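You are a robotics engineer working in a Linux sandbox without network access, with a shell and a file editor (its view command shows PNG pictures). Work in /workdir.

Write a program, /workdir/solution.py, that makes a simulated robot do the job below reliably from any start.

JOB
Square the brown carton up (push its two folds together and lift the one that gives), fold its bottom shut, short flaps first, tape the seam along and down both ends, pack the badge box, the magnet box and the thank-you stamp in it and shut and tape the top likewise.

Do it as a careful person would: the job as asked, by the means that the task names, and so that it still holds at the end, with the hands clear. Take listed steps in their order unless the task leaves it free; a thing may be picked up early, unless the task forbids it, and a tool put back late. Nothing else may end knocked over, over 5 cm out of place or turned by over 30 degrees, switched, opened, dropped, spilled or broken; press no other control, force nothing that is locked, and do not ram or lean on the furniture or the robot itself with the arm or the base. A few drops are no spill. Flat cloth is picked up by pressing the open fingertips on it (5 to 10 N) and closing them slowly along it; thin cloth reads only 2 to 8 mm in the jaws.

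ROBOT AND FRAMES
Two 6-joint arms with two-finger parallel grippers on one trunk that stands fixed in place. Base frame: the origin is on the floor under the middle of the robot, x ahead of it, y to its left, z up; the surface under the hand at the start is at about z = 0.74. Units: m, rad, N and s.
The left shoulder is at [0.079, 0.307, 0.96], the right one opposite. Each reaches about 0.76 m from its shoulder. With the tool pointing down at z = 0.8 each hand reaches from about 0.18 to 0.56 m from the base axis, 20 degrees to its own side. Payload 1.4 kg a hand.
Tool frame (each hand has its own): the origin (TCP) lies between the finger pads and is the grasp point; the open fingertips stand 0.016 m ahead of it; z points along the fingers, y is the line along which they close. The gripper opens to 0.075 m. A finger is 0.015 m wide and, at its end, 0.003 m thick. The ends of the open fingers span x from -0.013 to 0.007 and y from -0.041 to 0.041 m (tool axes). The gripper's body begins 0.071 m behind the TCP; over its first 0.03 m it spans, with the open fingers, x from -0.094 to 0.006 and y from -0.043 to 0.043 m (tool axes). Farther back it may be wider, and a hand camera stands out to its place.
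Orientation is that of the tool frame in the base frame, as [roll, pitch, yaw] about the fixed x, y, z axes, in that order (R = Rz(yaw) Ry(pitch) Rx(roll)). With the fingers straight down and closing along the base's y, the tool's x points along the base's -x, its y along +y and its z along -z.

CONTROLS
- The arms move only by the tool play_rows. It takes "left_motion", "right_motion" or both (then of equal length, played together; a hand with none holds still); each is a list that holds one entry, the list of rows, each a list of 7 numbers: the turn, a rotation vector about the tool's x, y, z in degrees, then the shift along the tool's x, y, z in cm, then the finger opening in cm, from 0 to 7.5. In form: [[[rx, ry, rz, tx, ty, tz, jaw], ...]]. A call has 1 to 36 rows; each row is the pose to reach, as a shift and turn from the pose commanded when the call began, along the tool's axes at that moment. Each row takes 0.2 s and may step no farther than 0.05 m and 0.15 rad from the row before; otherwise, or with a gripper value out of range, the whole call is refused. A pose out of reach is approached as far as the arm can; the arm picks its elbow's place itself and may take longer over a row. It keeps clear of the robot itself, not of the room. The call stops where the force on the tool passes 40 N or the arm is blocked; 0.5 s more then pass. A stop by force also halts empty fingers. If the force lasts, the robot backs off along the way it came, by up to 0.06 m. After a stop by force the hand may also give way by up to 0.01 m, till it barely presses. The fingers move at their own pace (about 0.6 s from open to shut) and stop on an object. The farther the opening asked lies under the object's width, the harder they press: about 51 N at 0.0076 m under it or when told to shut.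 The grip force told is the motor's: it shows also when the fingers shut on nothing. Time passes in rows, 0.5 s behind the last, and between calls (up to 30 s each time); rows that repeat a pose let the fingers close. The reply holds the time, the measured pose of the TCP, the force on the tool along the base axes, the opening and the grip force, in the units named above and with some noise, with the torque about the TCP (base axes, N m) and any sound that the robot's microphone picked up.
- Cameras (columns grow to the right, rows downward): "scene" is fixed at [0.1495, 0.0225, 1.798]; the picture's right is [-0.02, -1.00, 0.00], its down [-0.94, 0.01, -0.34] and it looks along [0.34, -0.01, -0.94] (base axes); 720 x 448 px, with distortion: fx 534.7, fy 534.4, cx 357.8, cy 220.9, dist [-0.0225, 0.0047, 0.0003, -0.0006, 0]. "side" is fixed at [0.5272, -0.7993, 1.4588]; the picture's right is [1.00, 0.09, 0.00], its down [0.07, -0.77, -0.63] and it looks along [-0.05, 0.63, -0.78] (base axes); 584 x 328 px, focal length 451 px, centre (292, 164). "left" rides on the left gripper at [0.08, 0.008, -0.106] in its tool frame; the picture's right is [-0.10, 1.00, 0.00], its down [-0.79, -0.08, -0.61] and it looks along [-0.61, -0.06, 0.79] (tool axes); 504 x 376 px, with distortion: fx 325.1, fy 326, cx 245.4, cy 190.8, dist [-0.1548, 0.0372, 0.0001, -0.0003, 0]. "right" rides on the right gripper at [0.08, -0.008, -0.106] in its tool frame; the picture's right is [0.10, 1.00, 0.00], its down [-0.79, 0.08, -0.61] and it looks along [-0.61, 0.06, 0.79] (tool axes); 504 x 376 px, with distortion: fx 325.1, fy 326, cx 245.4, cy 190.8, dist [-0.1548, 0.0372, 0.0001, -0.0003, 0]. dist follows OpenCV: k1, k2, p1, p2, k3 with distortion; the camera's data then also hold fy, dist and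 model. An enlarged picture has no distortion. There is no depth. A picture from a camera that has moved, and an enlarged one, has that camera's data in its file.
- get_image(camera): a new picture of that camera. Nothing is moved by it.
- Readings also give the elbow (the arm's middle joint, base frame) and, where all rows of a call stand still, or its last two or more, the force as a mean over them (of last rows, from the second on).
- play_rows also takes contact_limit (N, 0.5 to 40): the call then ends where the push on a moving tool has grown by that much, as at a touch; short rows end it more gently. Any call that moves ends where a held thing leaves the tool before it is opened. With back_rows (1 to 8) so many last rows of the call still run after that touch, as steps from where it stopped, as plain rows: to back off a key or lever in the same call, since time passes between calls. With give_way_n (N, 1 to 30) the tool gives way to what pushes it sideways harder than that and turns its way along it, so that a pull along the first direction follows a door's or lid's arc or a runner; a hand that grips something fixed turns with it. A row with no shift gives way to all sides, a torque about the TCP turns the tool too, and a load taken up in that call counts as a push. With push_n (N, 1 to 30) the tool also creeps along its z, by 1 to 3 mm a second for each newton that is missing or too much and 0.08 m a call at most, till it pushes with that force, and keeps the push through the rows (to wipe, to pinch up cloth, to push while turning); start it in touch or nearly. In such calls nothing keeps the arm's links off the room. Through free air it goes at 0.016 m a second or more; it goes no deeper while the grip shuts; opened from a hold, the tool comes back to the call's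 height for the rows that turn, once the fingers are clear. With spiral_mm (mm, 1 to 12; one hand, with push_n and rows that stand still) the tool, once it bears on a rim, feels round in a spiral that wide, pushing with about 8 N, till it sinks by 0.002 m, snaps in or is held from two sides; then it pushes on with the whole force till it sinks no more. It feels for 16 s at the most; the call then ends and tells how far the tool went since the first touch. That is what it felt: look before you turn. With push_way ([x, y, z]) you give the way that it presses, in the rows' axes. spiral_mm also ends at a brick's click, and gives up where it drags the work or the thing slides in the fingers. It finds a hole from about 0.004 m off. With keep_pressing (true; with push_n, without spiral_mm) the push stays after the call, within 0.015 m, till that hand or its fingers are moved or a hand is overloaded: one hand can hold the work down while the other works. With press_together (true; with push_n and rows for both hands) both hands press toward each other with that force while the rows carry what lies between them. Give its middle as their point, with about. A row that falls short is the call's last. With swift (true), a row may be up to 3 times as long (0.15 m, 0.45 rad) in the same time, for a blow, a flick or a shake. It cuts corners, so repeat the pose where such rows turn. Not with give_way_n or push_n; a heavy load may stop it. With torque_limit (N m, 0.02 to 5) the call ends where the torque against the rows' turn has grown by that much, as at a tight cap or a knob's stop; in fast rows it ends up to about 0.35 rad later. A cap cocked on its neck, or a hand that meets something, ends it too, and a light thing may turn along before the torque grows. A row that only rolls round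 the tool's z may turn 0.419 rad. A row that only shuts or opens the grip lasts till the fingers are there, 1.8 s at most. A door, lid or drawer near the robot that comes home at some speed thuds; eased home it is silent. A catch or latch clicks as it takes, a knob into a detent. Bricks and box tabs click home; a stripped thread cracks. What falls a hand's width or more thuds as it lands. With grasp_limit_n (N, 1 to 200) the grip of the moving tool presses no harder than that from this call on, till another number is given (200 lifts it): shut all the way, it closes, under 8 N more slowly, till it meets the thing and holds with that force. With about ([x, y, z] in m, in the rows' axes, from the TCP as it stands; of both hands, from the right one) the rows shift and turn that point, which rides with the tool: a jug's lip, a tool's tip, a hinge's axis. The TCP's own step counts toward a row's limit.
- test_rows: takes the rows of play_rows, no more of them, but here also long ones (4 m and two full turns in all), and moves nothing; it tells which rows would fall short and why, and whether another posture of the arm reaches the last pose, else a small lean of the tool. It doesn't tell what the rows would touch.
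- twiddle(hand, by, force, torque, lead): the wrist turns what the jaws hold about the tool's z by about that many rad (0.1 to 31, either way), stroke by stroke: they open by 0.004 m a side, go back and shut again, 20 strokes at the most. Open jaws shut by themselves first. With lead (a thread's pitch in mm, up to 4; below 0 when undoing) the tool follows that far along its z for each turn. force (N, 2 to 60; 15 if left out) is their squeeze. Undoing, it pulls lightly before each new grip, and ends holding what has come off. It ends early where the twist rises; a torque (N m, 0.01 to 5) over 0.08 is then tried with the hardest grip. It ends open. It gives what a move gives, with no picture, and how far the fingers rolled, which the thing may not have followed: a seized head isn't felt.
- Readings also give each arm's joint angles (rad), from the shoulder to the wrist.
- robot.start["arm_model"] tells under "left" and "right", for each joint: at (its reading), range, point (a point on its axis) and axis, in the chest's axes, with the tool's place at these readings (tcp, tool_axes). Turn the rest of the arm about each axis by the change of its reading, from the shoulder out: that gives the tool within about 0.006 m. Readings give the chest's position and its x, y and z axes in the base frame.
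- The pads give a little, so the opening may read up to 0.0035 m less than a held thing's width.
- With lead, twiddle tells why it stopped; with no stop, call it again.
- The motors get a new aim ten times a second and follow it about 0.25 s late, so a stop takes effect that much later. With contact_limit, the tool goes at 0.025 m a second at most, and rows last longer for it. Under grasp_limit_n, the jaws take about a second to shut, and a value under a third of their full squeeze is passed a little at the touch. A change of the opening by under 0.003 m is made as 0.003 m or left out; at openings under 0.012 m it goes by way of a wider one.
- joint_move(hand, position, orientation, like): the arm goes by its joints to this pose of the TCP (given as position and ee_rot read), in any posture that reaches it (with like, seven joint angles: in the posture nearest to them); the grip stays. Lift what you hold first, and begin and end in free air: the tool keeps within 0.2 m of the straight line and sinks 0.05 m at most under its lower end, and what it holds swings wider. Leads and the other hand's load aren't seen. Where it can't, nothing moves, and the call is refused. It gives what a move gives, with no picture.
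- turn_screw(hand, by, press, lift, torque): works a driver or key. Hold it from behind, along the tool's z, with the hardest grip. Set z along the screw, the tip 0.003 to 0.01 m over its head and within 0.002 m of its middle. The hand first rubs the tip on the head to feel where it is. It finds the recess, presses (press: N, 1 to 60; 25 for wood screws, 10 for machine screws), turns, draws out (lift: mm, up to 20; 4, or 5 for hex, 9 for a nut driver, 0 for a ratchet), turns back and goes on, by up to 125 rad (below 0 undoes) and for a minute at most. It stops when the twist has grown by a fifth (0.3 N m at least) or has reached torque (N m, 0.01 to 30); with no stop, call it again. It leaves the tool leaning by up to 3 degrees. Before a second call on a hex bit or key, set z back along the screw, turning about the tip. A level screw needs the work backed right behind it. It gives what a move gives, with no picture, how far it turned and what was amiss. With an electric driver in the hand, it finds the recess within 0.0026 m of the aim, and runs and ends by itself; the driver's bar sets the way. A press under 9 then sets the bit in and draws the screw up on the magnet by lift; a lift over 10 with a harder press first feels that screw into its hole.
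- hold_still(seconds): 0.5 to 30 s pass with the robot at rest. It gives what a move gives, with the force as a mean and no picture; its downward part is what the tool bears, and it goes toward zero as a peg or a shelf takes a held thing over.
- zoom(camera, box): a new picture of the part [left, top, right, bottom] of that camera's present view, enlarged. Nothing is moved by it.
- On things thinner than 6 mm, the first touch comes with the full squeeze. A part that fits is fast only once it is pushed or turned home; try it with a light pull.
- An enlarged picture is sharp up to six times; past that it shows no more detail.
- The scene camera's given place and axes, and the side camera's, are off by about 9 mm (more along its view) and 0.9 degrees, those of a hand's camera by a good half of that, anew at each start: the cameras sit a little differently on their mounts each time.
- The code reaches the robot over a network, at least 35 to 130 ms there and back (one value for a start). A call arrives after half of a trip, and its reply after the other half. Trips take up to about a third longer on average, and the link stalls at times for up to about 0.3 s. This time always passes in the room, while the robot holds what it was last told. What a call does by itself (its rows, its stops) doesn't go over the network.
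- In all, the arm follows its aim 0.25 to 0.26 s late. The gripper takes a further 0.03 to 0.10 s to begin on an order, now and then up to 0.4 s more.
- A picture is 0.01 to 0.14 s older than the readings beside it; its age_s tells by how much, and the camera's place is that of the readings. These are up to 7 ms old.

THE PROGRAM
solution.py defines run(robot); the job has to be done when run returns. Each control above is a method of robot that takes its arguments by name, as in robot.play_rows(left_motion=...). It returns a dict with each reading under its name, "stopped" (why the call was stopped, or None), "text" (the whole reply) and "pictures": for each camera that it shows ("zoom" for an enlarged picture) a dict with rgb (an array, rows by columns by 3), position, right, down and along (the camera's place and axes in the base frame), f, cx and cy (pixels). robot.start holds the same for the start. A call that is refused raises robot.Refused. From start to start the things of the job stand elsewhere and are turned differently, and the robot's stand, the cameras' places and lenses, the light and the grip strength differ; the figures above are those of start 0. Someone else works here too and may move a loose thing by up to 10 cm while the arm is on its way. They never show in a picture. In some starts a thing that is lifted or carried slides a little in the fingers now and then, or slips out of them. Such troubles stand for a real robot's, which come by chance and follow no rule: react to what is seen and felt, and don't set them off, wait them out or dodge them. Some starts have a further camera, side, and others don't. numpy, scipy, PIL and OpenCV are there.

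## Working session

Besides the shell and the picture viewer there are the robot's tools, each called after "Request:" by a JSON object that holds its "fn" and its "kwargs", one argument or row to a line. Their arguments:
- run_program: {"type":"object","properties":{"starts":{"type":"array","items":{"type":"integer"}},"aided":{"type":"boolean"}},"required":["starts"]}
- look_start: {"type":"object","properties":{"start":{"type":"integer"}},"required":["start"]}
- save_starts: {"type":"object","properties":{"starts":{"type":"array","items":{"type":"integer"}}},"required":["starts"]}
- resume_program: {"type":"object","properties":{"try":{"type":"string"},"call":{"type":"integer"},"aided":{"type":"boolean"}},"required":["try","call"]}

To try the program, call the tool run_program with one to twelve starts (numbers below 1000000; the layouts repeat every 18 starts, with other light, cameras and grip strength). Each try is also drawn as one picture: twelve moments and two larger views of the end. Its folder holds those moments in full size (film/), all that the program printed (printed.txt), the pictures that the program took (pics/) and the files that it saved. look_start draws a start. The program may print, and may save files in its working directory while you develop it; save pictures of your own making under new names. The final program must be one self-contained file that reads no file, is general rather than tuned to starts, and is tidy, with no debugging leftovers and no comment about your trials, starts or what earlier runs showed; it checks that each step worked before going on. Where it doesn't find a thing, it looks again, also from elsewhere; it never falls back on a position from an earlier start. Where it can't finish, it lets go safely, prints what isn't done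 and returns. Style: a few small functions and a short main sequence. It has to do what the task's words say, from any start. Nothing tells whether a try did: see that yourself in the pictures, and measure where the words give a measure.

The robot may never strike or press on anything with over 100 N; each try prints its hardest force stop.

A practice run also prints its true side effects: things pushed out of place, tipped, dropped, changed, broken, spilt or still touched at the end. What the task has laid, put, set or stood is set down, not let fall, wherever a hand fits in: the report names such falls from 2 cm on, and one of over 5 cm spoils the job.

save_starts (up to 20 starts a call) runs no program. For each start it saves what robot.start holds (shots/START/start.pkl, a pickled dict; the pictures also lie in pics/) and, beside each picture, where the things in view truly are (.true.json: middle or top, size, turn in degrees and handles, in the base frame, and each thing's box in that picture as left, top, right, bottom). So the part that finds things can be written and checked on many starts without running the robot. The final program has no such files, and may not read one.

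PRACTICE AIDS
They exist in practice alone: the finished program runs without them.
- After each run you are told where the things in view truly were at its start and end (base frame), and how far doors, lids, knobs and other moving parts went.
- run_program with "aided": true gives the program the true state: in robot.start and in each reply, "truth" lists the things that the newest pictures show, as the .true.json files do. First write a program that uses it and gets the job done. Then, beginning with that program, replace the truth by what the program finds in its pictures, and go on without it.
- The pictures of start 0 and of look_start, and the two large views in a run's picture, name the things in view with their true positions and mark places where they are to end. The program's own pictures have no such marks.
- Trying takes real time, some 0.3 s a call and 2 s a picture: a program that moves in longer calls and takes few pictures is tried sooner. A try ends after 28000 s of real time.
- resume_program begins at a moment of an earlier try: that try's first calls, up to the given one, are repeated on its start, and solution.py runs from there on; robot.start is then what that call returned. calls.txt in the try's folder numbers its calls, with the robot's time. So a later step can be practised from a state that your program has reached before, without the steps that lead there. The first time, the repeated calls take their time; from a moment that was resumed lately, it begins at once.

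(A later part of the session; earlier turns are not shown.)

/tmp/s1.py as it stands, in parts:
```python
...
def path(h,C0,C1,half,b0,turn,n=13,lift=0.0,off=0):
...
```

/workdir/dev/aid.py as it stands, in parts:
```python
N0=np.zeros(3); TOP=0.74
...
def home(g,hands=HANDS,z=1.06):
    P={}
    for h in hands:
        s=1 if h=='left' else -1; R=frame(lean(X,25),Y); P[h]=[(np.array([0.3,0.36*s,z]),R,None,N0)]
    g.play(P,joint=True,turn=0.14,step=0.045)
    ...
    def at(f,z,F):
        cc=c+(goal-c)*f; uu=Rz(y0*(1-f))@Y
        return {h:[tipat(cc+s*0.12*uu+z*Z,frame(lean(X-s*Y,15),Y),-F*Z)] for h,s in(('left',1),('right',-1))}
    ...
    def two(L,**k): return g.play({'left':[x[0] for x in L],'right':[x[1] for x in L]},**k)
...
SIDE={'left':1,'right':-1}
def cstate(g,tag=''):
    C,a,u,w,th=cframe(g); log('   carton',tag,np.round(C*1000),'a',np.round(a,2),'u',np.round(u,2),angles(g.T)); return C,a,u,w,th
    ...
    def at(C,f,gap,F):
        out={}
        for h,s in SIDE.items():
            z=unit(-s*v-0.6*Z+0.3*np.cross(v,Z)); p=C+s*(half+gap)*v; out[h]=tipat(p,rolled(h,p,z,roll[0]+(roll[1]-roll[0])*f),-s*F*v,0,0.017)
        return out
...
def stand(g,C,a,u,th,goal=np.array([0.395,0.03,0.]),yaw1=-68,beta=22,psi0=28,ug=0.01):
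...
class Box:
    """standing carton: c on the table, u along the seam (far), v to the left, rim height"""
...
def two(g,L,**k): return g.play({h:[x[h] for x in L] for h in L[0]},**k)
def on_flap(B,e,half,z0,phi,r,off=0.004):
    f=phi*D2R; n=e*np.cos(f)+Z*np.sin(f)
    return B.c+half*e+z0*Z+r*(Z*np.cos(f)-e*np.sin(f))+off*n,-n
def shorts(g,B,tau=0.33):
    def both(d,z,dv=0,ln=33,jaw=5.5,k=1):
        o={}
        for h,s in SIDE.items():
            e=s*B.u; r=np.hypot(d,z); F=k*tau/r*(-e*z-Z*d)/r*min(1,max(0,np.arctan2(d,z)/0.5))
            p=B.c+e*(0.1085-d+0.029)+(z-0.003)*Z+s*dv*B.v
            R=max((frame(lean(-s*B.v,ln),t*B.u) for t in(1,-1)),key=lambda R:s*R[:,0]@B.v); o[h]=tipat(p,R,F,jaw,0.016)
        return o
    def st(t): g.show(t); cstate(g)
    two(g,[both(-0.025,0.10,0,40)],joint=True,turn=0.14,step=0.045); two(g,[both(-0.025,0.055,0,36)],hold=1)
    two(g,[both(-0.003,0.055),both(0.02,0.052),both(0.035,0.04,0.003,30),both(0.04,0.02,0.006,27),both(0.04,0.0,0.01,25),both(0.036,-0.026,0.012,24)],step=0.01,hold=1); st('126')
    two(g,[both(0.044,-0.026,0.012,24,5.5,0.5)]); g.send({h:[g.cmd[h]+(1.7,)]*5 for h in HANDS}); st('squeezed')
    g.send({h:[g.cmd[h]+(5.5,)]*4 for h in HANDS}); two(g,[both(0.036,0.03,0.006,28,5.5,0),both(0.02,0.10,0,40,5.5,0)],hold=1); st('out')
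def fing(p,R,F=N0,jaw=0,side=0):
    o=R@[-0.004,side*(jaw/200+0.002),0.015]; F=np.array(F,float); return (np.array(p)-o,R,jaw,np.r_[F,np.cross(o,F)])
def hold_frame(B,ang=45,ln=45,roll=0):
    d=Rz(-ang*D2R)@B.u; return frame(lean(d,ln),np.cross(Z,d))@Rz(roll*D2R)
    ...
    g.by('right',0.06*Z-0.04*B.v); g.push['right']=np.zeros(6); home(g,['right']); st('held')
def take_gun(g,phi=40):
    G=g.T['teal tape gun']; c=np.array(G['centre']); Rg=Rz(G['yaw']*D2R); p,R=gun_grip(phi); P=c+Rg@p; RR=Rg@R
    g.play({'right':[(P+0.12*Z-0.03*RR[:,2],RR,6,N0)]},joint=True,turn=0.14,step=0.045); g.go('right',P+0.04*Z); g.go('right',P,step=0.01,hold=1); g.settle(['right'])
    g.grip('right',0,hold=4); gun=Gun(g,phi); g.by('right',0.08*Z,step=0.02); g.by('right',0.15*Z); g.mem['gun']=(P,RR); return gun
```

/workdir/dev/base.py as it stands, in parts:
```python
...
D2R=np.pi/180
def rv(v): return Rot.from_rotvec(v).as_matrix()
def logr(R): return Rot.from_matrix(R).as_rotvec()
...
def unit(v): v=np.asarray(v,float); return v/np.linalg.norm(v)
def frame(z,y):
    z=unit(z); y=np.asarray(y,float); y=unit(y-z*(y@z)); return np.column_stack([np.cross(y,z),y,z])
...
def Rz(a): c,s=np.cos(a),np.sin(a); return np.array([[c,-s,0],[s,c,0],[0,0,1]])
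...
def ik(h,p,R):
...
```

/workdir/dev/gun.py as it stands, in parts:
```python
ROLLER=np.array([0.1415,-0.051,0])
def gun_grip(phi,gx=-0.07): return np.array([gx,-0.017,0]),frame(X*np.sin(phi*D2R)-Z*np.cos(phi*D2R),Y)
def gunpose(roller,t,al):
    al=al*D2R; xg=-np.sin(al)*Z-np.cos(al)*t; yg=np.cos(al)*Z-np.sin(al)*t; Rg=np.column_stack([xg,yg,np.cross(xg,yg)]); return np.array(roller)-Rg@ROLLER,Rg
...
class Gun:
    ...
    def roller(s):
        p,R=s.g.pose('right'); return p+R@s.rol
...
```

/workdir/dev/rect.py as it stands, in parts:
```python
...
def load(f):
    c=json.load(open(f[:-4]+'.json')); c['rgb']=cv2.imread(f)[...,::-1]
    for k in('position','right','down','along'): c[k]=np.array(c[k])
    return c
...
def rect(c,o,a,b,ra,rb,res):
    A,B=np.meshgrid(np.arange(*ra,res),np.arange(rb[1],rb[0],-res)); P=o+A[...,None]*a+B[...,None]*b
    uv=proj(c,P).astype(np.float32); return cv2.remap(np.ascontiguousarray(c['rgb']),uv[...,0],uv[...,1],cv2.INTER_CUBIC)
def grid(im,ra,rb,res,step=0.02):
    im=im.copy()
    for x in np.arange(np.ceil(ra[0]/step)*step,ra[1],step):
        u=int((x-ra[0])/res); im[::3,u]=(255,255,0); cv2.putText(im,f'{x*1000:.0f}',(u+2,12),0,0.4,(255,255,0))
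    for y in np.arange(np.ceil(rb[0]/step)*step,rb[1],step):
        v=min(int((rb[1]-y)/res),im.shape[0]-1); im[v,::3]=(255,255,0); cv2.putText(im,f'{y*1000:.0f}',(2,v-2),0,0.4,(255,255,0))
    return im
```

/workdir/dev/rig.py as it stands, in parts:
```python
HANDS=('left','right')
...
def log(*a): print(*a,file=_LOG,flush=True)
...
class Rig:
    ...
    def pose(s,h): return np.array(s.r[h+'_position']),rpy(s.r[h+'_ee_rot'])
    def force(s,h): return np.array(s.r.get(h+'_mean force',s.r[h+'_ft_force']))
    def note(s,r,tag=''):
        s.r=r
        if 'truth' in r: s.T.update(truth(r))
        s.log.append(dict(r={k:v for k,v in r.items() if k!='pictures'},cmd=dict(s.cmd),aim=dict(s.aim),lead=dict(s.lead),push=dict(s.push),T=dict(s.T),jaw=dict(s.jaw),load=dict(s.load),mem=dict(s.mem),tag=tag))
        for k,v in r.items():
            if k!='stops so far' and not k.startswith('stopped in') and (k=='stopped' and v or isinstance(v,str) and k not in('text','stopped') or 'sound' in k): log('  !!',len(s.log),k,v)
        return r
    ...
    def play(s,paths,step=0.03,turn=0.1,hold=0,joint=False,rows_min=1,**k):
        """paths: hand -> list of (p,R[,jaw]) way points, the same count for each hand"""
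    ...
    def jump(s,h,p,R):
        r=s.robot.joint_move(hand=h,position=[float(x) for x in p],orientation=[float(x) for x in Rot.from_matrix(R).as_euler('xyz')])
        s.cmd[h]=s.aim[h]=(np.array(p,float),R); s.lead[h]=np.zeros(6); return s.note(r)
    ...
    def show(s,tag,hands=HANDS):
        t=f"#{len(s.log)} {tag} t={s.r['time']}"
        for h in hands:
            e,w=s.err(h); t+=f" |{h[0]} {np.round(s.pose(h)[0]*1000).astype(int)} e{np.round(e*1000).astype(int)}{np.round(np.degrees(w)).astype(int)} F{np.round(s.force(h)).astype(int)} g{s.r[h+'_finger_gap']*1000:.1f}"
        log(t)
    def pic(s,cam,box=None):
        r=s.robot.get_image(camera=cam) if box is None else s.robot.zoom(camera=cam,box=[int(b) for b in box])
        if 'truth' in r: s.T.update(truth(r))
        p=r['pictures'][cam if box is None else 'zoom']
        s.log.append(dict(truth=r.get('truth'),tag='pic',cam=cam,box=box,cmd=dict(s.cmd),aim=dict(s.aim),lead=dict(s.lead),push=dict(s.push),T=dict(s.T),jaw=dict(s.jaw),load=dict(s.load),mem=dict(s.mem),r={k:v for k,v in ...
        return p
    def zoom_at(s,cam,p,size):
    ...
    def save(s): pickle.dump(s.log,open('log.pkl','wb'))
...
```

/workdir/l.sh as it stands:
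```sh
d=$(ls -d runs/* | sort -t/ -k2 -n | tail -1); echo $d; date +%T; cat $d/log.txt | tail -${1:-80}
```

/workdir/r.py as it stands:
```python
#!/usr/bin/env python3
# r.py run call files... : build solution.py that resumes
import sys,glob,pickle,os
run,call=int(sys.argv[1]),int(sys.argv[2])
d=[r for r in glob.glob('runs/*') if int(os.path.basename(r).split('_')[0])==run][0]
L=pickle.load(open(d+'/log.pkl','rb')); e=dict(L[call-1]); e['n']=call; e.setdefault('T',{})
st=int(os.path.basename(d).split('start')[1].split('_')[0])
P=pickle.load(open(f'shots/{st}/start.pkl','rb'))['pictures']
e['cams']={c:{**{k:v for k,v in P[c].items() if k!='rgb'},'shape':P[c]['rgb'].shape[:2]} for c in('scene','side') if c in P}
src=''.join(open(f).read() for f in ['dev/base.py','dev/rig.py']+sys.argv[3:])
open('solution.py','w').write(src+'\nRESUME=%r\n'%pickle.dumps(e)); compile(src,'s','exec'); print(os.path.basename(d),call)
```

```bash
cd /workdir && cat >> dev/aid.py <<'E'
from scipy.optimize import least_squares
def gun_true(g,gun):
    G=g.T['teal tape gun']; c=np.array(G['centre']); R0=g.pose('right')[1]@gun.R.T
    def res(w):
        R=rv(w)@R0; return np.r_[(R@[-0.0935,-0.017,0]-np.array(G['handles'][0])+c)/0.0005,(np.arctan2(R[1,0],R[0,0])/D2R-G['yaw'])/0.3,(np.arccos(R[2,2])/D2R-G['tilt'])/0.3,w/0.3]
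    R=rv(least_squares(res,np.zeros(3)).x)@R0; return c+R@ROLLER,R,logr(R@R0.T)
def box_now(g,rim):
    T=g.T; B=Box.__new__(Box); c=np.array(T['c inside']['top']); B.c=np.array([c[0],c[1],rim]); B.u=Rz(T['c inside']['yaw']*D2R)@X; B.u*=np.sign(B.u[0]); B.v=np.cross(Z,B.u); return B
class Roll:
    def __init__(s,g,gun,B):
        s.g,s.gun,s.B=g,gun,B; s.A=np.array([B.u,B.v,Z]); s.F=np.zeros(3); s.M=np.zeros(3); s.off=np.zeros(3); s.rot=np.zeros(3); s.F,s.M,s.off,s.rot=g.mem.get('roll',(s.F,s.M,s.off,s.rot))
    def wp(s,p,al,F=N0):
        c,Rg=gunpose(N0,-s.B.u,al); R=rv(-s.rot)@Rg@s.gun.R; F=s.A.T@(np.array(F)+s.F)
        return (s.B.c+s.A.T@np.array(p)-s.off-R@s.gun.rol,R,None,np.r_[F,np.cross(R@s.gun.rol,F)+s.M])
    def go(s,pts,al,n=None,F=N0,tag='',gain=0.7,step=0.006,**k):
        g=s.g; r=g.play({'right':[s.wp(p,al,F) for p in pts]},step=step,hold=1,**k)
        P,R,w=gun_true(g,s.gun); read=s.gun.roller(); s.off+=0.7*(P-read-s.off); s.rot+=0.7*(w-s.rot)
        s.at=s.A@(P-s.B.c); e=np.array(pts[-1])-s.A@(read+s.off-s.B.c)
        if n is not None: e=e-np.array(n)*(e@n)
        s.F=s.F+gain*110*e; g.mem['roll']=(s.F,s.M.copy(),s.off.copy(),s.rot.copy()); G=g.T['teal tape gun']
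        log(f"#{len(g.log)} {tag} aim{np.round(np.array(pts[-1])*1000).astype(int)} true{np.round(s.at*1000).astype(int)} off{np.round(s.A@s.off*1000).astype(int)} Fi{np.round(s.F,1)} Fr{np.round(s.A@g.force('right')).astype(int)} yaw{G['yaw']-np.arctan2(s.B.u[1],s.B.u[0])/D2R:.0f} tilt{G['tilt']} al{np.arcsin(-R[2,0])/D2R:.0f} box{np.round(s.A@(np.array(g.T['c inside']['top'])-s.B.c)*1000).astype(int)[:2]} {r.get('heard','')}")
E
sed -i "s/def take_gun(g,phi=40):/def take_gun(g,phi=35,gx=-0.05):/; s/p,R=gun_grip(phi); P=c+Rg@p/p,R=gun_grip(phi,gx); P=c+Rg@p/; s/gun=Gun(g,phi); g.by/gun=Gun(g,phi,gx); g.by/" dev/aid.py
sed -i "s/if k!='stops so far' and/if k not in('stops so far','heard') and/" dev/rig.py
cat > dev/e18.py <<'E'
def run(robot):
    g=Rig(robot); B=Box(g,0.917); h='right'; R=hold_frame(B,58,55)
    g.play({'left':[fing(B.at(-0.052,0,0.008),R,-14*Z,7.5)]},hold=2); g.show('hold'); B=Box(g,0.917)
    gun=take_gun(g); g.play({h:[gun.wp(B.at(0.12,-0.2,0.05),-B.u,40)]},joint=True,turn=0.1); g.pic('scene'); K=Roll(g,gun,B); U=np.array([1.,0,0])
    K.go([(0.16,0,0.035)],48,step=0.03,gain=0); g.pic('right'); g.pic('scene'); K.go([(0.15,0,-0.045)],50,step=0.02,gain=0); K.go([(0.14,0,-0.045)],50); K.go([(0.135,0,-0.045)],50); g.pic('right'); g.pic('scene')
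    K.go([(0.122,0,-0.045)],50,U,-3*U); K.go([(0.122,0,-0.045)],50,U,-3*U)
    for z in(-0.03,-0.015,0): K.go([(0.122,0,z)],50,U,-3*U+2*Z)
    for a in(0.6,1.2):
        n=np.array([np.cos(a),0,np.sin(a)]); K.go([0.1105*U+0.0115*n],50,n,-3*n+2*np.cross(n,Y))
    for u in(0.1,0.085,0.07): K.go([(u,0,0.0115)],50,Z,-5*Z-2*U)
    g.pic('right'); g.zoom_at('scene',B.at(0.07,0,0),0.2); cstate(g); g.save()
E
./r.py 39 114 dev/gun.py dev/aid.py dev/e18.py
```

```text
039_start1 114
```

Request:
{"fn": "resume_program", "kwargs": {
  "try": "039_start1",
  "call": 114,
  "aided": true
}}

```text
start 1: the program ran to its end; ended at 204 s after 37 calls; force stops 0; side effects: order carton back bottom is still touched; order carton front bottom is still touched; order tape gun is still touched; picture: runs/042_start1/film.png
truly, at the start (base frame, m): brown carton middle [0.357, -0.127, 0.742], turned -89.0 degrees; badge box middle [0.262, 0.081, 0.755], turned 151.0 degrees; brown carton inside top [0.312, -0.127, 0.818], turned -89.0 degrees; magnet box middle [0.373, 0.115, 0.757], turned -135.0 degrees; thank-you stamp middle [0.578, -0.041, 0.752], turned -154.0 degrees; brown carton back wall middle [0.358, -0.277, 0.751], turned to 178.0 degrees (shut 90.0, open 0.0); brown carton back bottom flap middle [0.269, -0.277, 0.751], turned to 0.0 degrees (shut 90.0, open 0.0); brown carton front bottom flap middle [0.268, -0.128, 0.742], turned to 0.0 degrees (shut 90.0, open 0.0); brown carton left wall middle [0.356, -0.092, 0.748], turned to 2.0 degrees (shut 90.0, open 0.0); brown carton back top flap middle [0.447, -0.276, 0.751], turned to 0.0 degrees (shut 90.0, open 0.0); brown carton left bottom flap middle [0.271, -0.092, 0.748], turned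 to 0.0 degrees (shut 90.0, open 0.0); brown carton front top flap middle [0.445, -0.126, 0.742], turned to 0.0 degrees (shut 90.0, open 0.0); brown carton left top flap middle [0.441, -0.091, 0.748], turned to 0.0 degrees (shut 90.0, open 0.0); teal tape gun middle [0.479, -0.595, 0.769], turned 20.0 degrees
truly, at the end (base frame, m): brown carton middle [0.313, 0.07, 0.866], turned -151.0 degrees; badge box middle [0.294, 0.38, 0.755], turned 180.0 degrees; brown carton inside top [0.35, 0.002, 0.911], turned -151.0 degrees; magnet box middle [0.38, 0.38, 0.757], turned -179.0 degrees; thank-you stamp middle [0.46, 0.373, 0.752], turned 176.0 degrees; brown carton front bottom flap middle [0.331, 0.036, 0.917], turned to 90.3 degrees (shut 90.0, open 0.0); brown carton back bottom flap middle [0.365, -0.033, 0.917], turned to 90.3 degrees (shut 90.0, open 0.0); brown carton left bottom flap middle [0.412, 0.038, 0.913], turned to 90.1 degrees (shut 90.0, open 0.0); brown carton right bottom flap middle [0.284, -0.035, 0.913], turned to 90.1 degrees (shut 90.0, open 0.0); teal tape gun middle [0.42, 0.036, 1.047], turned 24.0 degrees; brown carton back wall middle [0.384, -0.067, 0.866], turned to 91.4 degrees (shut 90.0, open 0.0); brown carton left wall middle [0.446, 0.055, 0.866], turned to 88.6 degrees (shut 90.0, open 0.0); brown carton right wall middle [0.25, -0.052, 0.866], turned to 88.6 degrees (shut 90.0, open 0.0); brown carton front top flap middle [0.313, 0.07, 0.778], turned to -0.3 degrees (shut 90.0, open 0.0); brown carton back top flap middle [0.383, -0.066, 0.778], turned to 2.0 degrees (shut 90.0, open 0.0); brown carton right top flap middle [0.25, -0.052, 0.782], turned to -0.0 degrees (shut 90.0, open 0.0)
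truly, parts that move: brown carton back wall turns from 90 (shut) to 0 (open) degrees: 178 at the start, 89.2 to 178 on the way, 91.4 at the end; brown carton back bottom flap turns from 90 (shut) to 0 (open) degrees: 0 at the start, 0 to 90.3 on the way, 90.3 at the end; brown carton front bottom flap turns from 90 (shut) to 0 (open) degrees: 0 at the start, 0 to 90.3 on the way, 90.3 at the end; brown carton left wall turns from 90 (shut) to 0 (open) degrees: 2 at the start, 2 to 90.8 on the way, 88.6 at the end; brown carton back top flap turns from 90 (shut) to 0 (open) degrees: 0 at the start, 0 to 8.2 on the way, 2 at the end; brown carton left bottom flap turns from 90 (shut) to 0 (open) degrees: 0 at the start, 0 to 90.3 on the way, 90.1 at the end; brown carton front top flap turns from 90 (shut) to 0 (open) degrees: 0 at the start, -1.5 to 0.1 on the way, -0.3 at the end; brown carton left top flap turns from 90 (shut) to 0 (open) degrees: 0 at the start, 0 to 0.3 on the way, 0.3 at the end
```

```bash
cd /workdir && ./l.sh; ./m.py -k zoom,right -c 4 -w 400
```

```text
runs/042_start1
00:54:36
   carton  [395.  24. 866.] a [-0. -0. -1.] u [0.9  0.44 0.  ] bB=90 fB=90 lB=90 rB=90 bT=8 fT=-2 lT=0 rT=-0 bW=89 lW=91 rW=91
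#117 hold t=166.8 |l [336   7 938] e[ 0 -2  8][-2 -1  0] F[ 0 -1 15] g74.9 |r [ 298 -360 1062] e[-2  0  2][0 0 0] F[1 0 1] g0.0
   carton  [394.  28. 866.] a [-0. -0. -1.] u [0.89 0.46 0.  ] bB=90 fB=90 lB=90 rB=90 bT=4 fT=0 lT=0 rT=-0 bW=92 lW=88 rW=88
  ?? unreachable right [0.4453 0.0537 1.1171] [0.0288 0.7778 0.7066 1.5641 0.3887 0.7217]
#130  aim[160   0  35] true[152  14  30] off[-3  5 -3] Fi[0. 0. 0.] Fr[-3  0 -5] yaw5 tilt93 al49 box[2 0] 
#133  aim[150   0 -45] true[147   7 -40] off[-5  5 -3] Fi[0. 0. 0.] Fr[ 1 -1 -3] yaw3 tilt91 al51 box[2 0] 
#134  aim[140   0 -45] true[146   6 -43] off[-5  5 -4] Fi[-0.5 -0.4 -0.2] Fr[ 5 -1 -3] yaw2 tilt91 al49 box[2 0] 
#135  aim[135   0 -45] true[147   2 -39] off[-4  6 -4] Fi[-1.4 -0.6 -0.6] Fr[ 7  0 -2] yaw1 tilt90 al48 box[2 0] 
#138  aim[122   0 -45] true[142   1 -31] off[-2  7 -2] Fi[-1.4 -0.6 -1.6] Fr[ 9  0 -2] yaw-0 tilt90 al46 box[2 0] 
#139  aim[122   0 -45] true[133   1 -32] off[-1  7  0] Fi[-1.4 -0.7 -2.6] Fr[ 3  2 -2] yaw-0 tilt90 al48 box[-6 -1] 
#140  aim[122   0 -30] true[130  -2 -26] off[0 7 0] Fi[-1.4 -0.5 -2.9] Fr[ 5  1 -4] yaw-0 tilt90 al49 box[-6 -1] 
#141  aim[122   0 -15] true[123  -4 -21] off[ 0  6 -2] Fi[-1.4 -0.3 -2.5] Fr[ 5  2 -4] yaw-0 tilt90 al51 box[-6 -1] 
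#142  aim[122   0   0] true[119  -4 -10] off[ 0  4 -2] Fi[-1.4 -0.1 -1.8] Fr[ 4  0 -6] yaw-0 tilt90 al52 box[-6 -1] rip
#143  aim[120   0   6] true[110  -1 -13] off[ 1  4 -2] Fi[-1.8  0.  -1.1] Fr[ 6  0 -7] yaw-0 tilt91 al53 box[-14   1] 
#144  aim[115   0  11] true[ 95  -2 -15] off[ 0  4 -2] Fi[-1.2  0.1 -1.3] Fr[ 5  0 -5] yaw-0 tilt90 al56 box[-28   1] 
#145  aim[100   0  12] true[ 90   0 -14] off[ 1  6 -1] Fi[-0.4  0.2 -1.3] Fr[ 8 -1 -1] yaw-0 tilt91 al54 box[-35   2] 
#146  aim[85  0 12] true[ 79  -1 -14] off[3 7 0] Fi[ 0.1  0.4 -1.3] Fr[ 7  1 -2] yaw-0 tilt90 al53 box[-47   0] 
#147  aim[70  0 12] true[ 72 -10 -13] off[2 8 0] Fi[-0.1  1.1 -1.3] Fr[10  0 -2] yaw-3 tilt88 al52 box[-51  -2] 
   carton  [348.   1. 866.] a [-0. -0. -1.] u [0.87 0.5  0.  ] bB=90 fB=90 lB=90 rB=90 bT=2 fT=-0 lT=0 rT=-0 bW=91 lW=89 rW=89
runs/042_start1 4 (1600, 264)
```

View /workdir/v/m.png

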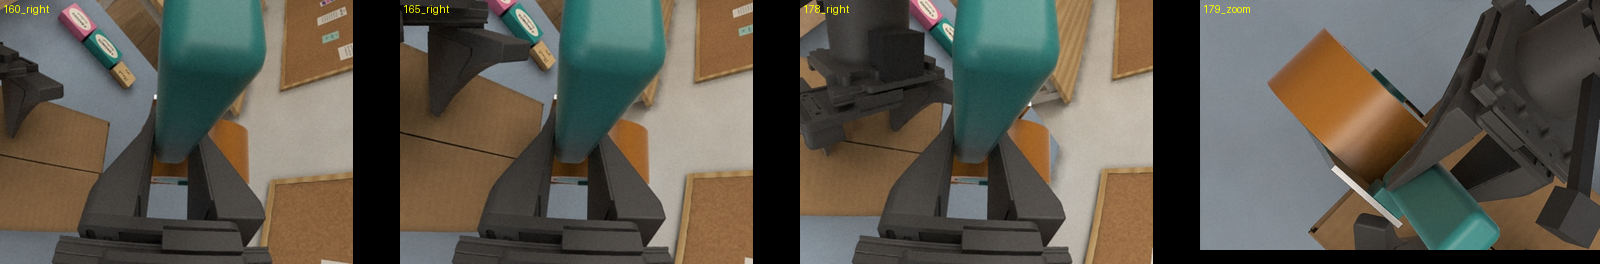

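```bash
cd /workdir && cat > /tmp/t.py <<'E'
import sys; sys.path.insert(0,'dev')
from base import *; from rect import *
c=load('runs/002_start12/pics/005_zoom.png'); Rg=Rz(24*D2R); ra,rb=(-0.08,0.19),(-0.09,0.09)
ims=[grid(rect(c,np.array([0.445,-0.499,z]),Rg[:,0],Rg[:,1],ra,rb,0.00035),ra,rb,0.00035) for z in(0.798,0.743)]
cv2.imwrite('v/m.png',np.hstack(ims)[...,::-1])
E
python3 /tmp/t.py
```

```text
(no output)
```

View /workdir/v/m.png

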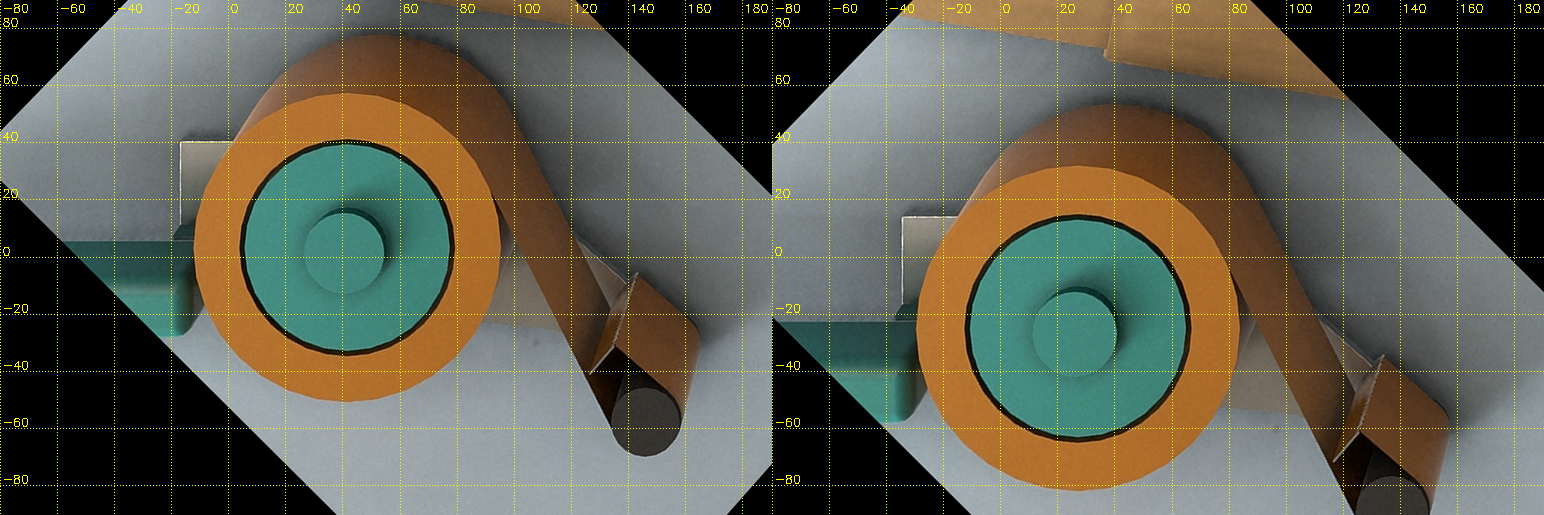

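```bash
cd /workdir && cat > /tmp/t.py <<'E'
import sys; sys.path.insert(0,'dev')
from base import *; from rect import *
c=load('runs/041_start1/pics/191_left.png'); u=unit([0.91,0.43,0]); v=np.cross(Z,u); C=np.array([0.392,0.032,0.917])
ra,rb=(-0.1,0.1),(-0.12,0.04)
a=grid(rect(c,C+0.1105*u,v,Z,ra,rb,0.00035),ra,rb,0.00035)
s=load('runs/041_start1/pics/229_scene.png'); C=np.array([0.401,0.013,0.915]); rb=(0.0,0.16)
b=grid(rect(s,C,-v,u,ra,rb,0.00035),ra,rb,0.00035)
cv2.imwrite('v/m.png',np.hstack([a,b[:len(a)]])[...,::-1])
E
python3 /tmp/t.py
```

```text
(no output)
```

View /workdir/v/m.png

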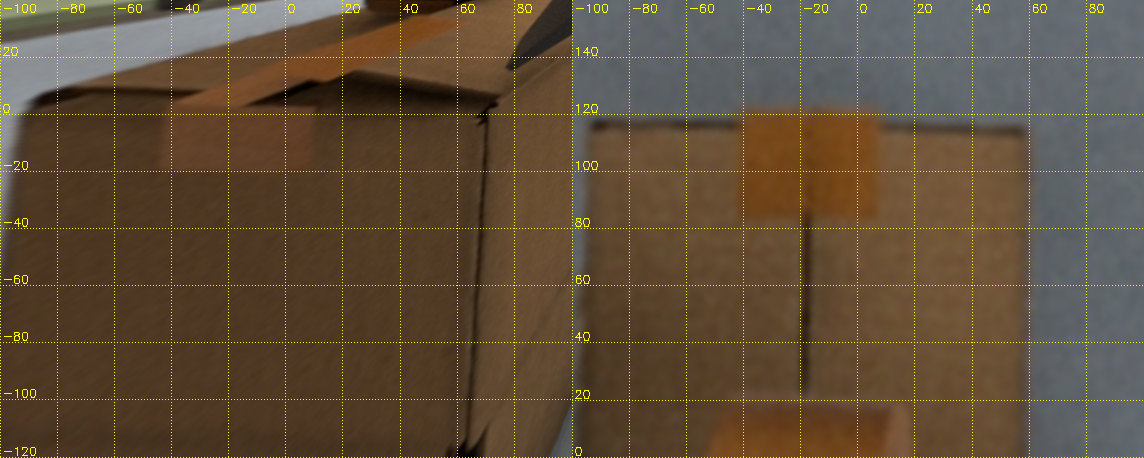

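```bash
cd /workdir && cat > /tmp/t.py <<'E'
import sys,itertools; sys.path.insert(0,'dev')
from base import *
exec(open('dev/gun.py').read())
def marg(c,az,phi,gx,det=False):
    u=Rz(az*D2R)@X; p,R=gun_grip(phi,gx); o=[]
    for uu,z,al in((0.135,-0.038,78),(0.125,-0.02,66),(0.125,0.005,48),(0.14,0.03,40),(0,0.012,42),(-0.125,0.01,42),(-0.135,-0.05,42)):
        cc,Rg=gunpose(c+uu*u+z*Z,-u,al); q,m=ik('right',cc+Rg@p,Rg@R); o.append(m)
        if det: print(np.round(q,2),round(m,2),cc+Rg@p)
    return min(o)
for rim in(0.917,0.845):
  for x in(0.33,0.36,0.39):
    res=[]
    for y,az,phi,gx in itertools.product(np.arange(-0.2,0.21,0.05),range(-20,50,10),(20,30,40,50,60),(-0.05,)):
        res.append((round(marg(np.array([x,y,rim]),az,phi,gx),2),round(y,2),az,phi))
    res.sort(reverse=True); print(rim,x,[tuple(map(float,r)) for r in res[:8]])
E
python3 /tmp/t.py
```

```text
0.917 0.33 [(0.16, -0.0, 20.0, 30.0), (0.14, -0.05, 20.0, 40.0), (0.08, -0.0, 20.0, 20.0), (0.07, -0.05, 20.0, 30.0), (0.06, -0.0, 20.0, 40.0), (0.01, -0.05, 20.0, 50.0), (-0.0, 0.05, 20.0, 30.0), (0.0, 0.05, 20.0, 20.0)]
0.917 0.36 [(0.08, -0.0, 20.0, 20.0), (0.06, -0.05, 10.0, 30.0), (0.06, -0.05, 10.0, 20.0), (0.03, 0.05, 20.0, 20.0), (0.03, -0.1, 10.0, 40.0), (-0.0, -0.1, 10.0, 30.0), (-0.05, -0.0, 20.0, 30.0), (-0.06, -0.0, 10.0, 20.0)]
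0.917 0.39 [(0.17, -0.05, 10.0, 30.0), (0.17, -0.15, 0.0, 40.0), (0.16, -0.15, 0.0, 30.0), (0.11, -0.05, 10.0, 40.0), (0.09, -0.05, 10.0, 20.0), (0.05, -0.1, 0.0, 20.0), (0.05, -0.15, 0.0, 20.0), (0.04, -0.1, 10.0, 30.0)]
0.845 0.33 [(0.16, -0.0, 30.0, 30.0), (0.12, -0.0, 30.0, 50.0), (0.11, -0.0, 30.0, 40.0), (0.11, -0.05, 20.0, 20.0), (0.09, -0.05, 20.0, 40.0), (0.06, -0.05, 20.0, 30.0), (0.04, -0.0, 30.0, 20.0), (-0.0, 0.05, 30.0, 20.0)]
0.845 0.36 [(0.2, -0.05, 20.0, 20.0), (0.11, -0.05, 20.0, 30.0), (0.1, -0.1, 10.0, 40.0), (0.09, -0.05, 20.0, 40.0), (0.08, -0.1, 10.0, 20.0), (0.06, -0.1, 10.0, 30.0), (0.05, -0.05, 20.0, 50.0), (0.04, -0.0, 20.0, 50.0)]
0.845 0.39 [(0.14, -0.1, 10.0, 20.0), (0.07, -0.1, 10.0, 40.0), (0.07, -0.1, 10.0, 30.0), (0.05, -0.1, 20.0, 60.0), (0.04, -0.15, 0.0, 20.0), (0.03, -0.1, 20.0, 50.0), (0.03, -0.15, 0.0, 30.0), (0.03, -0.2, -10.0, 30.0)]
```

```bash
cd /workdir && cat > /tmp/t.py <<'E'
import sys,itertools; sys.path.insert(0,'dev')
from base import *
exec(open('dev/gun.py').read())
def one(c,az,phi,gx,uu,z,al,dy=0,dt=0):
    u=Rz(az*D2R)@X; p,R=gun_grip(phi,gx); cc,Rg=gunpose(np.zeros(3),-u,al); M=Rz(dy*D2R)@rv(u*dt*D2R)
    return ik('right',c+uu*u+z*Z+M@(cc+Rg@p),M@Rg@R)
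c=np.array([0.36,-0.03,0.917])
for phi in(20,35,50):
  for W in((0.135,-0.038,78),(0.125,0.005,48),(0.125,0.01,30),(-0.125,0.01,42),(-0.135,-0.05,42),(-0.135,-0.05,50)):
    print(phi,W,np.round(one(c,15,phi,-0.05,*W)[0],2),[round(float(one(c,15,phi,-0.05,*W,dy,dt)[1]),2) for dy,dt in((0,0),(-8,0),(8,0),(0,-8),(0,8))])
for rim in(0.917,0.845):
 for phi in(25,35,45):
  for x in(0.35,0.38):
    print(rim,phi,x)
    for y in(0.05,0,-0.05,-0.1):
      print('   ',y,[ (az,)+tuple(round(float(one(np.array([x,y,rim]),az,phi,-0.05,*W)[1]),2) for W in((0.135,-0.038,78),(-0.135,-0.05,45))) for az in(0,10,20,30)])
E
python3 /tmp/t.py
```

```text
20 (0.135, -0.038, 78) [0.29 0.82 0.91 1.14 0.35 1.64] [0.32, 0.06, -0.41, 0.34, 0.17]
20 (0.125, 0.005, 48) [0.29 0.21 1.87 0.27 0.37 1.64] [0.34, 0.15, 0.24, 0.49, 0.18]
20 (0.125, 0.01, 30) [ 0.3   0.08  2.27 -0.3   0.38  1.62] [0.35, 0.25, 0.19, 0.47, 0.08]
20 (-0.125, 0.01, 42) [ 0.38 -1.04  2.7   0.47  0.44  1.75] [0.31, 0.01, 0.21, 0.3, 0.16]
20 (-0.135, -0.05, 42) [ 0.39 -1.15  2.95  0.32  0.45  1.76] [0.1, -0.01, 0.21, 0.2, -0.0]
20 (-0.135, -0.05, 50) [ 0.36 -0.92  2.83  0.35  0.42  1.76] [0.22, -0.03, 0.24, 0.24, 0.14]
35 (0.135, -0.038, 78) [0.31 0.81 0.75 1.3  0.62 1.65] [0.23, 0.18, -0.35, 0.13, 0.28]
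35 (0.125, 0.005, 48) [0.33 0.08 1.89 0.38 0.65 1.65] [0.41, 0.21, 0.5, 0.46, 0.32]
35 (0.125, 0.01, 30) [ 0.34 -0.11  2.36 -0.2   0.68  1.63] [0.43, 0.28, 0.45, 0.54, 0.25]
35 (-0.125, 0.01, 42) [ 0.56 -1.17  2.6   0.68  0.85  1.83] [0.23, -0.07, 0.48, 0.16, 0.33]
35 (-0.135, -0.05, 42) [ 0.6  -1.36  2.84  0.61  0.89  1.86] [0.17, -0.11, 0.29, 0.12, 0.13]
35 (-0.135, -0.05, 50) [ 0.5  -1.09  2.72  0.61  0.78  1.83] [0.23, -0.07, 0.43, 0.13, 0.27]
50 (0.135, -0.038, 78) [0.35 0.88 0.47 1.51 0.89 1.68] [0.02, 0.19, -0.43, -0.2, 0.15]
50 (0.125, 0.005, 48) [ 0.4  -0.03  1.89  0.48  0.97  1.69] [0.37, 0.19, 0.57, 0.39, 0.32]
50 (0.125, 0.01, 30) [ 0.43 -0.28  2.41 -0.09  1.02  1.67] [0.39, 0.26, 0.56, 0.47, 0.28]
50 (-0.125, 0.01, 42) [ 1.06 -1.18  2.48  0.81  1.53  2.07] [-0.01, -0.34, 0.39, -0.09, 0.13]
50 (-0.135, -0.05, 42) [ 1.2  -1.36  2.72  0.75  1.65  2.14] [-0.08, -0.42, 0.24, -0.16, -0.02]
50 (-0.135, -0.05, 50) [ 0.85 -1.14  2.6   0.76  1.31  2.03] [0.03, -0.28, 0.39, -0.08, 0.22]
0.917 25 0.35
    0.05 [(0, -0.22, -0.31), (10, -0.02, -0.17), (20, 0.09, 0.05), (30, -0.87, 0.35)]
    0 [(0, -0.08, -0.29), (10, 0.15, -0.11), (20, 0.21, 0.2), (30, -0.71, 0.28)]
    -0.05 [(0, 0.09, -0.26), (10, 0.36, 0.08), (20, 0.03, 0.27), (30, -0.62, -0.17)]
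    -0.1 [(0, 0.32, -0.15), (10, 0.27, 0.01), (20, -0.24, -0.27), (30, -0.59, -0.31)]
0.917 25 0.38
    0.05 [(0, -0.19, -0.26), (10, 0.02, -0.12), (20, -0.47, 0.14), (30, -1.43, 0.32)]
    0 [(0, -0.06, -0.23), (10, 0.18, -0.03), (20, -0.36, 0.27), (30, -1.28, 0.28)]
    -0.05 [(0, 0.12, -0.17), (10, 0.39, 0.16), (20, -0.37, 0.27), (30, -1.2, -0.13)]
    -0.1 [(0, 0.33, 0.01), (10, 0.12, 0.27), (20, -0.44, -0.18), (30, -1.15, -0.29)]
0.917 35 0.35
    0.05 [(0, -0.12, -0.39), (10, 0.06, -0.22), (20, -0.14, 0.04), (30, -0.94, 0.36)]
    0 [(0, 0.0, -0.39), (10, 0.2, -0.17), (20, 0.06, 0.25), (30, -0.69, 0.39)]
    -0.05 [(0, 0.15, -0.39), (10, 0.36, -0.02), (20, 0.02, 0.34), (30, -0.53, -0.11)]
    -0.1 [(0, 0.33, -0.38), (10, 0.25, 0.02), (20, -0.13, -0.29), (30, -0.46, -0.3)]
0.917 35 0.38
    0.05 [(0, -0.09, -0.32), (10, 0.1, -0.14), (20, -0.67, 0.13), (30, -1.47, 0.44)]
    0 [(0, 0.03, -0.29), (10, 0.23, -0.06), (20, -0.47, 0.3), (30, -1.23, 0.38)]
    -0.05 [(0, 0.17, -0.25), (10, 0.27, 0.14), (20, -0.38, 0.4), (30, -1.08, -0.01)]
    -0.1 [(0, 0.34, -0.1), (10, 0.1, 0.35), (20, -0.37, -0.13), (30, -0.99, -0.24)]
0.917 45 0.35
    0.05 [(0, -0.07, -0.53), (10, 0.1, -0.31), (20, -0.37, -0.03), (30, -1.04, 0.39)]
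    0 [(0, 0.04, -0.55), (10, 0.21, -0.29), (20, -0.1, 0.13), (30, -0.74, 0.47)]
    -0.05 [(0, 0.17, -0.59), (10, 0.3, -0.22), (20, -0.05, 0.37), (30, -0.52, -0.06)]
    -0.1 [(0, 0.32, -0.73), (10, 0.2, 0.13), (20, -0.1, -0.34), (30, -0.38, -0.29)]
0.917 45 0.38
    0.05 [(0, -0.04, -0.43), (10, -0.18, -0.21), (20, -0.87, 0.08), (30, -1.54, 0.45)]
    0 [(0, 0.06, -0.41), (10, 0.06, -0.15), (20, -0.61, 0.28), (30, -1.25, 0.52)]
    -0.05 [(0, 0.19, -0.39), (10, 0.14, 0.01), (20, -0.44, 0.44), (30, -1.04, 0.09)]
    -0.1 [(0, 0.33, -0.32), (10, 0.05, 0.28), (20, -0.36, -0.1), (30, -0.9, -0.19)]
0.845 25 0.35
    0.05 [(0, -0.22, -0.31), (10, -0.02, -0.17), (20, 0.24, -0.06), (30, -0.39, 0.14)]
    0 [(0, -0.08, -0.29), (10, 0.15, -0.17), (20, 0.41, -0.08), (30, -0.23, 0.28)]
    -0.05 [(0, 0.09, -0.26), (10, 0.36, -0.13), (20, 0.35, 0.15), (30, -0.28, 0.21)]
    -0.1 [(0, 0.32, -0.66), (10, 0.39, 0.08), (20, 0.1, 0.17), (30, -0.46, 0.04)]
0.845 25 0.38
    0.05 [(0, -0.19, -0.26), (10, 0.02, -0.12), (20, 0.01, 0.02), (30, -0.98, 0.27)]
    0 [(0, -0.06, -0.23), (10, 0.18, -0.12), (20, 0.13, 0.02), (30, -0.83, 0.28)]
    -0.05 [(0, 0.12, -0.18), (10, 0.39, -0.12), (20, 0.1, 0.24), (30, -0.74, 0.22)]
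    -0.1 [(0, 0.33, -0.27), (10, 0.39, 0.11), (20, -0.17, 0.22), (30, -0.7, 0.03)]
0.845 35 0.35
    0.05 [(0, -0.12, -0.39), (10, 0.06, -0.22), (20, 0.27, -0.02), (30, -0.39, 0.11)]
    0 [(0, 0.0, -0.39), (10, 0.2, -0.17), (20, 0.42, -0.02), (30, -0.13, 0.23)]
    -0.05 [(0, 0.15, -0.39), (10, 0.36, -0.19), (20, 0.37, 0.12), (30, -0.11, 0.28)]
    -0.1 [(0, 0.33, -0.38), (10, 0.53, 0.1), (20, 0.22, 0.13), (30, -0.17, 0.07)]
0.845 35 0.38
    0.05 [(0, -0.09, -0.32), (10, 0.1, -0.14), (20, -0.12, 0.04), (30, -0.95, 0.21)]
    0 [(0, 0.03, -0.29), (10, 0.23, -0.06), (20, 0.09, 0.03), (30, -0.7, 0.33)]
    -0.05 [(0, 0.17, -0.25), (10, 0.39, -0.04), (20, 0.17, 0.17), (30, -0.54, 0.35)]
    -0.1 [(0, 0.34, -0.24), (10, 0.42, 0.1), (20, 0.03, 0.27), (30, -0.45, 0.11)]
0.845 45 0.35
    0.05 [(0, -0.07, -0.53), (10, 0.1, -0.31), (20, 0.27, -0.03), (30, -0.43, 0.12)]
    0 [(0, 0.04, -0.55), (10, 0.21, -0.29), (20, 0.39, 0.04), (30, -0.11, 0.19)]
    -0.05 [(0, 0.17, -0.59), (10, 0.34, -0.22), (20, 0.35, 0.13), (30, 0.01, 0.3)]
    -0.1 [(0, 0.32, -0.73), (10, 0.49, -0.12), (20, 0.26, 0.03), (30, -0.02, 0.08)]
0.845 45 0.38
    0.05 [(0, -0.04, -0.43), (10, 0.13, -0.21), (20, -0.26, 0.08), (30, -0.96, 0.19)]
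    0 [(0, 0.06, -0.41), (10, 0.24, -0.15), (20, 0.02, 0.07), (30, -0.65, 0.26)]
    -0.05 [(0, 0.19, -0.39), (10, 0.37, 0.01), (20, 0.17, 0.15), (30, -0.42, 0.39)]
    -0.1 [(0, 0.33, -0.32), (10, 0.4, 0.11), (20, 0.1, 0.26), (30, -0.28, 0.16)]
```

```bash
cd /workdir && cat > /tmp/t.py <<'E'
import sys; sys.path.insert(0,'dev')
from base import *
def lean(d,deg): return -Z*np.cos(deg*D2R)+unit(d)*np.sin(deg*D2R)
for c,az in(((0.36,-0.04),16),((0.36,0),20),((0.35,0.0),45),((0.34,0),90)):
  u=Rz(az*D2R)@X; v=np.cross(Z,u); c=np.r_[c,0.917]; print(c,az)
  for h,s,sv in(('left',1,1),('right',-1,-1),('right',1,-1),('left',-1,1),('right',-1,1)):
    out=[]
    for d,z in((-0.025,0.09),(-0.025,0.055),(0.02,0.05),(0.04,0.0),(0.036,-0.03)):
        p=c+s*u*(0.1085-d+0.029)+z*Z
        for ln in range(0,70,5):
            zz=lean(-sv*v,ln); R=max((frame(zz,t*u) for t in(1,-1)),key=lambda R:sv*R[:,0]@v)
            if ik(h,p-0.016*zz,R)[1]>0.12: break
        out.append(ln)
    print('   ',h,s,sv,out)
E
python3 /tmp/t.py
```

```text
[ 0.36  -0.04   0.917] 16
    left 1 1 [45, 35, 30, 20, 15]
    right -1 -1 [10, 0, 0, 0, 0]
    right 1 -1 [65, 65, 55, 25, 15]
    left -1 1 [15, 10, 10, 5, 0]
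    right -1 1 [65, 65, 65, 65, 65]
[0.36  0.    0.917] 20
    left 1 1 [35, 30, 20, 10, 10]
    right -1 -1 [10, 0, 0, 0, 0]
    right 1 -1 [65, 65, 65, 35, 30]
    left -1 1 [15, 10, 10, 0, 0]
    right -1 1 [65, 65, 65, 65, 65]
[0.35  0.    0.917] 45
    left 1 1 [20, 15, 10, 5, 0]
    right -1 -1 [65, 0, 0, 0, 0]
    right 1 -1 [65, 65, 65, 65, 65]
    left -1 1 [20, 15, 15, 5, 0]
    right -1 1 [65, 0, 0, 0, 0]
[0.34  0.    0.917] 90
    left 1 1 [10, 0, 0, 0, 0]
    right -1 -1 [65, 65, 65, 65, 65]
    right 1 -1 [65, 65, 65, 65, 65]
    left -1 1 [55, 50, 30, 15, 10]
    right -1 1 [10, 0, 0, 0, 0]
```

```bash
cd /workdir && grep -v '^RESUME' runs/034_start1/solution.py | tail -8; cat runs/034_start1/log.txt
```

```text
    g.grip(h,3.0,hold=2); g.by(h,-0.05*g.aim[h][1][:,2]); g.show('out',[h])
def run(robot):
    g=Rig(robot)
    for h in HANDS: g.jump(h,g.aim[h][0]+0.03*Z,g.aim[h][1])
    home(g)
    g.show('zero'); C,a,u,w,th=cstate(g)
    stand(g,C,a,u,th); cstate(g); g.save()

#56 zero t=110.6 |l [ 305  354 1066] e[ 5 -6  6][ 0 -3  0] F[-1  0 -2] g0.0 |r [ 298 -364 1062] e[-2 -4  2][-1  0 -1] F[1 1 2] g0.0
   carton  [388. -20. 818.] a [ 0.99  0.14 -0.  ] u [-0.14  0.99 -0.01] bB=0 fB=0 lB=-0 rB=-0 bT=0 fT=0 lT=0 rT=-0 bW=97 lW=83 rW=83
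[0.54 0.73 0.93 0.88 0.71 0.57 0.48 0.44 0.45] (array([ 1.4244, -0.2793,  2.7552, -0.2703,  2.3175, -0.9103]), np.float64(0.2987849916312868))
#61 in t=118.8 |r [280 -27 905] e[-1 -1 -3][0 0 0] F[-1 -2  1] g60.1
   carton  [388. -20. 818.] a [ 0.99  0.14 -0.  ] u [-0.14  0.99 -0.01] bB=0 fB=0 lB=-0 rB=-0 bT=0 fT=0 lT=0 rT=-0 bW=97 lW=83 rW=83
#64 pinch t=120.5 |r [288 -22 920] e[ 7  3 12][ 0 -3  0] F[-1 -1  2] g2.7
   carton  [394. -18. 817.] a [ 1.    0.04 -0.02] u [-0.04  1.   -0.02] bB=-24 fB=0 lB=-0 rB=-0 bT=0 fT=1 lT=0 rT=-0 bW=106 lW=74 rW=74
#67 up t=123.8 |r [ 300  -24 1019] e[2 4 1][ 1 -1  0] F[-1 -2 -2] g2.3
   carton  [328. -28. 878.] a [ 0.74 -0.16 -0.65] u [ 0.19  0.98 -0.02] bB=-8 fB=0 lB=-0 rB=-0 bT=0 fT=2 lT=0 rT=-0 bW=106 lW=74 rW=74
#70 up t=127.0 |r [ 356  -29 1026] e[ 8  4 10][ 1 -3  0] F[-2 -3  1] g2.3
   carton  [334. -15. 884.] a [ 0.35 -0.27 -0.9 ] u [ 0.6   0.8  -0.01] bB=-5 fB=0 lB=-0 rB=-0 bT=0 fT=6 lT=0 rT=-0 bW=104 lW=76 rW=76
#73 up t=130.3 |r [434 -31 989] e[ 2  5 11][ 1 -1  1] F[-5 -3  1] g2.3
   carton  [368.  33. 871.] a [-0.04 -0.02 -1.  ] u [ 0.93  0.37 -0.04] bB=-3 fB=0 lB=-0 rB=-0 bT=0 fT=2 lT=0 rT=-0 bW=81 lW=99 rW=99
#77 out t=132.7 |r [ 417  -42 1026] e[2 1 2][1 0 0] F[ 1 -1 -1] g29.6
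   carton  [368.  33. 866.] a [-0. -0. -1.] u [0.91 0.41 0.  ] bB=-6 fB=0 lB=0 rB=-0 bT=0 fT=1 lT=0 rT=-0 bW=87 lW=93 rW=93
```

```bash
cd /workdir && python3 - <<'E'
s=open('dev/aid.py').read()
i=s.index('def fing('); j=s.index('def take_gun(')
s=s[:i]+'''def fing(p,R,F=N0,jaw=0,side=0,x=0.004):
    o=R@[x,side*(jaw/200+0.002),0.015]; F=np.array(F,float); return (np.array(p)-o,R,jaw,np.r_[F,np.cross(o,F)])
def hold_frame(B,ang=58,ln=55,roll=0):
    d=Rz(-ang*D2R)@B.u; return frame(lean(d,ln),np.cross(Z,d))@Rz(roll*D2R)
def longs(g,B,u0=-0.012,tau=0.36):
    RL=hold_frame(B); d=Rz(70*D2R)@B.u; RR=frame(lean(d,45),np.cross(Z,d))
    def both(phi,off=0.003,up=0,r=0.055):
        o={}
        for h,s in SIDE.items():
            p,n=on_flap(B,s*B.v,0.0735,0,phi,r,off); F=n*tau/r*min(1,phi/25)
            o[h]=fing(p+up*Z+u0*B.u,RL if s>0 else RR,F)
        return o
    def st(t): g.show(t); cstate(g)
    two(g,[both(0,0.025,0.05)],joint=True,turn=0.14,step=0.045); two(g,[both(0,0.025)],hold=1)
    two(g,[both(f) for f in(0,15,30,45,60)],step=0.01,hold=1); st('60')
    two(g,[both(75),both(90)],step=0.012,hold=1); st('90')
    p=B.at(u0,0.0185,0.003)
    g.play({'left':[fing(p,hold_frame(B,roll=12*min(1,j/2)),-7*Z,j,1) for j in(1.5,3,4.5,6,7.5)]+[fing(p-0.0395*RL[:,1],RL,-15*Z,7.5)]},step=0.012,hold=1); st('spread')
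    g.play({'right':[(g.aim['right'][0]+0.04*Z-0.05*B.v,RR,None,N0)]}); st('held')
'''+s[j:]
s=s.replace("both(-0.025,0.10,0,40)],joint=True,turn=0.14,step=0.045); two(g,[both(-0.025,0.055,0,36)]","both(-0.025,0.095,0,47)],joint=True,turn=0.14,step=0.045); two(g,[both(-0.025,0.055,0,39)]").replace("both(-0.003,0.055),both(0.02,0.052)","both(-0.003,0.055,0,36),both(0.02,0.052)").replace("both(0.02,0.10,0,40,5.5,0)","both(0.02,0.09,0,42,5.5,0)")
open('dev/aid.py','w').write(s)
E
cat > dev/e20.py <<'E'
def run(robot):
    g=Rig(robot)
    for h in HANDS: g.jump(h,g.aim[h][0]+0.03*Z,g.aim[h][1])
    home(g); C,a,u,w,th=cstate(g)
    stand(g,C,a,u,th,np.array([0.38,-0.04,0]),-76); home(g); shorts(g,Box(g,0.917)); longs(g,Box(g,0.917)); g.save()
E
./r.py 23 53 dev/gun.py dev/aid.py dev/e20.py
```

```text
023_start1 53
```

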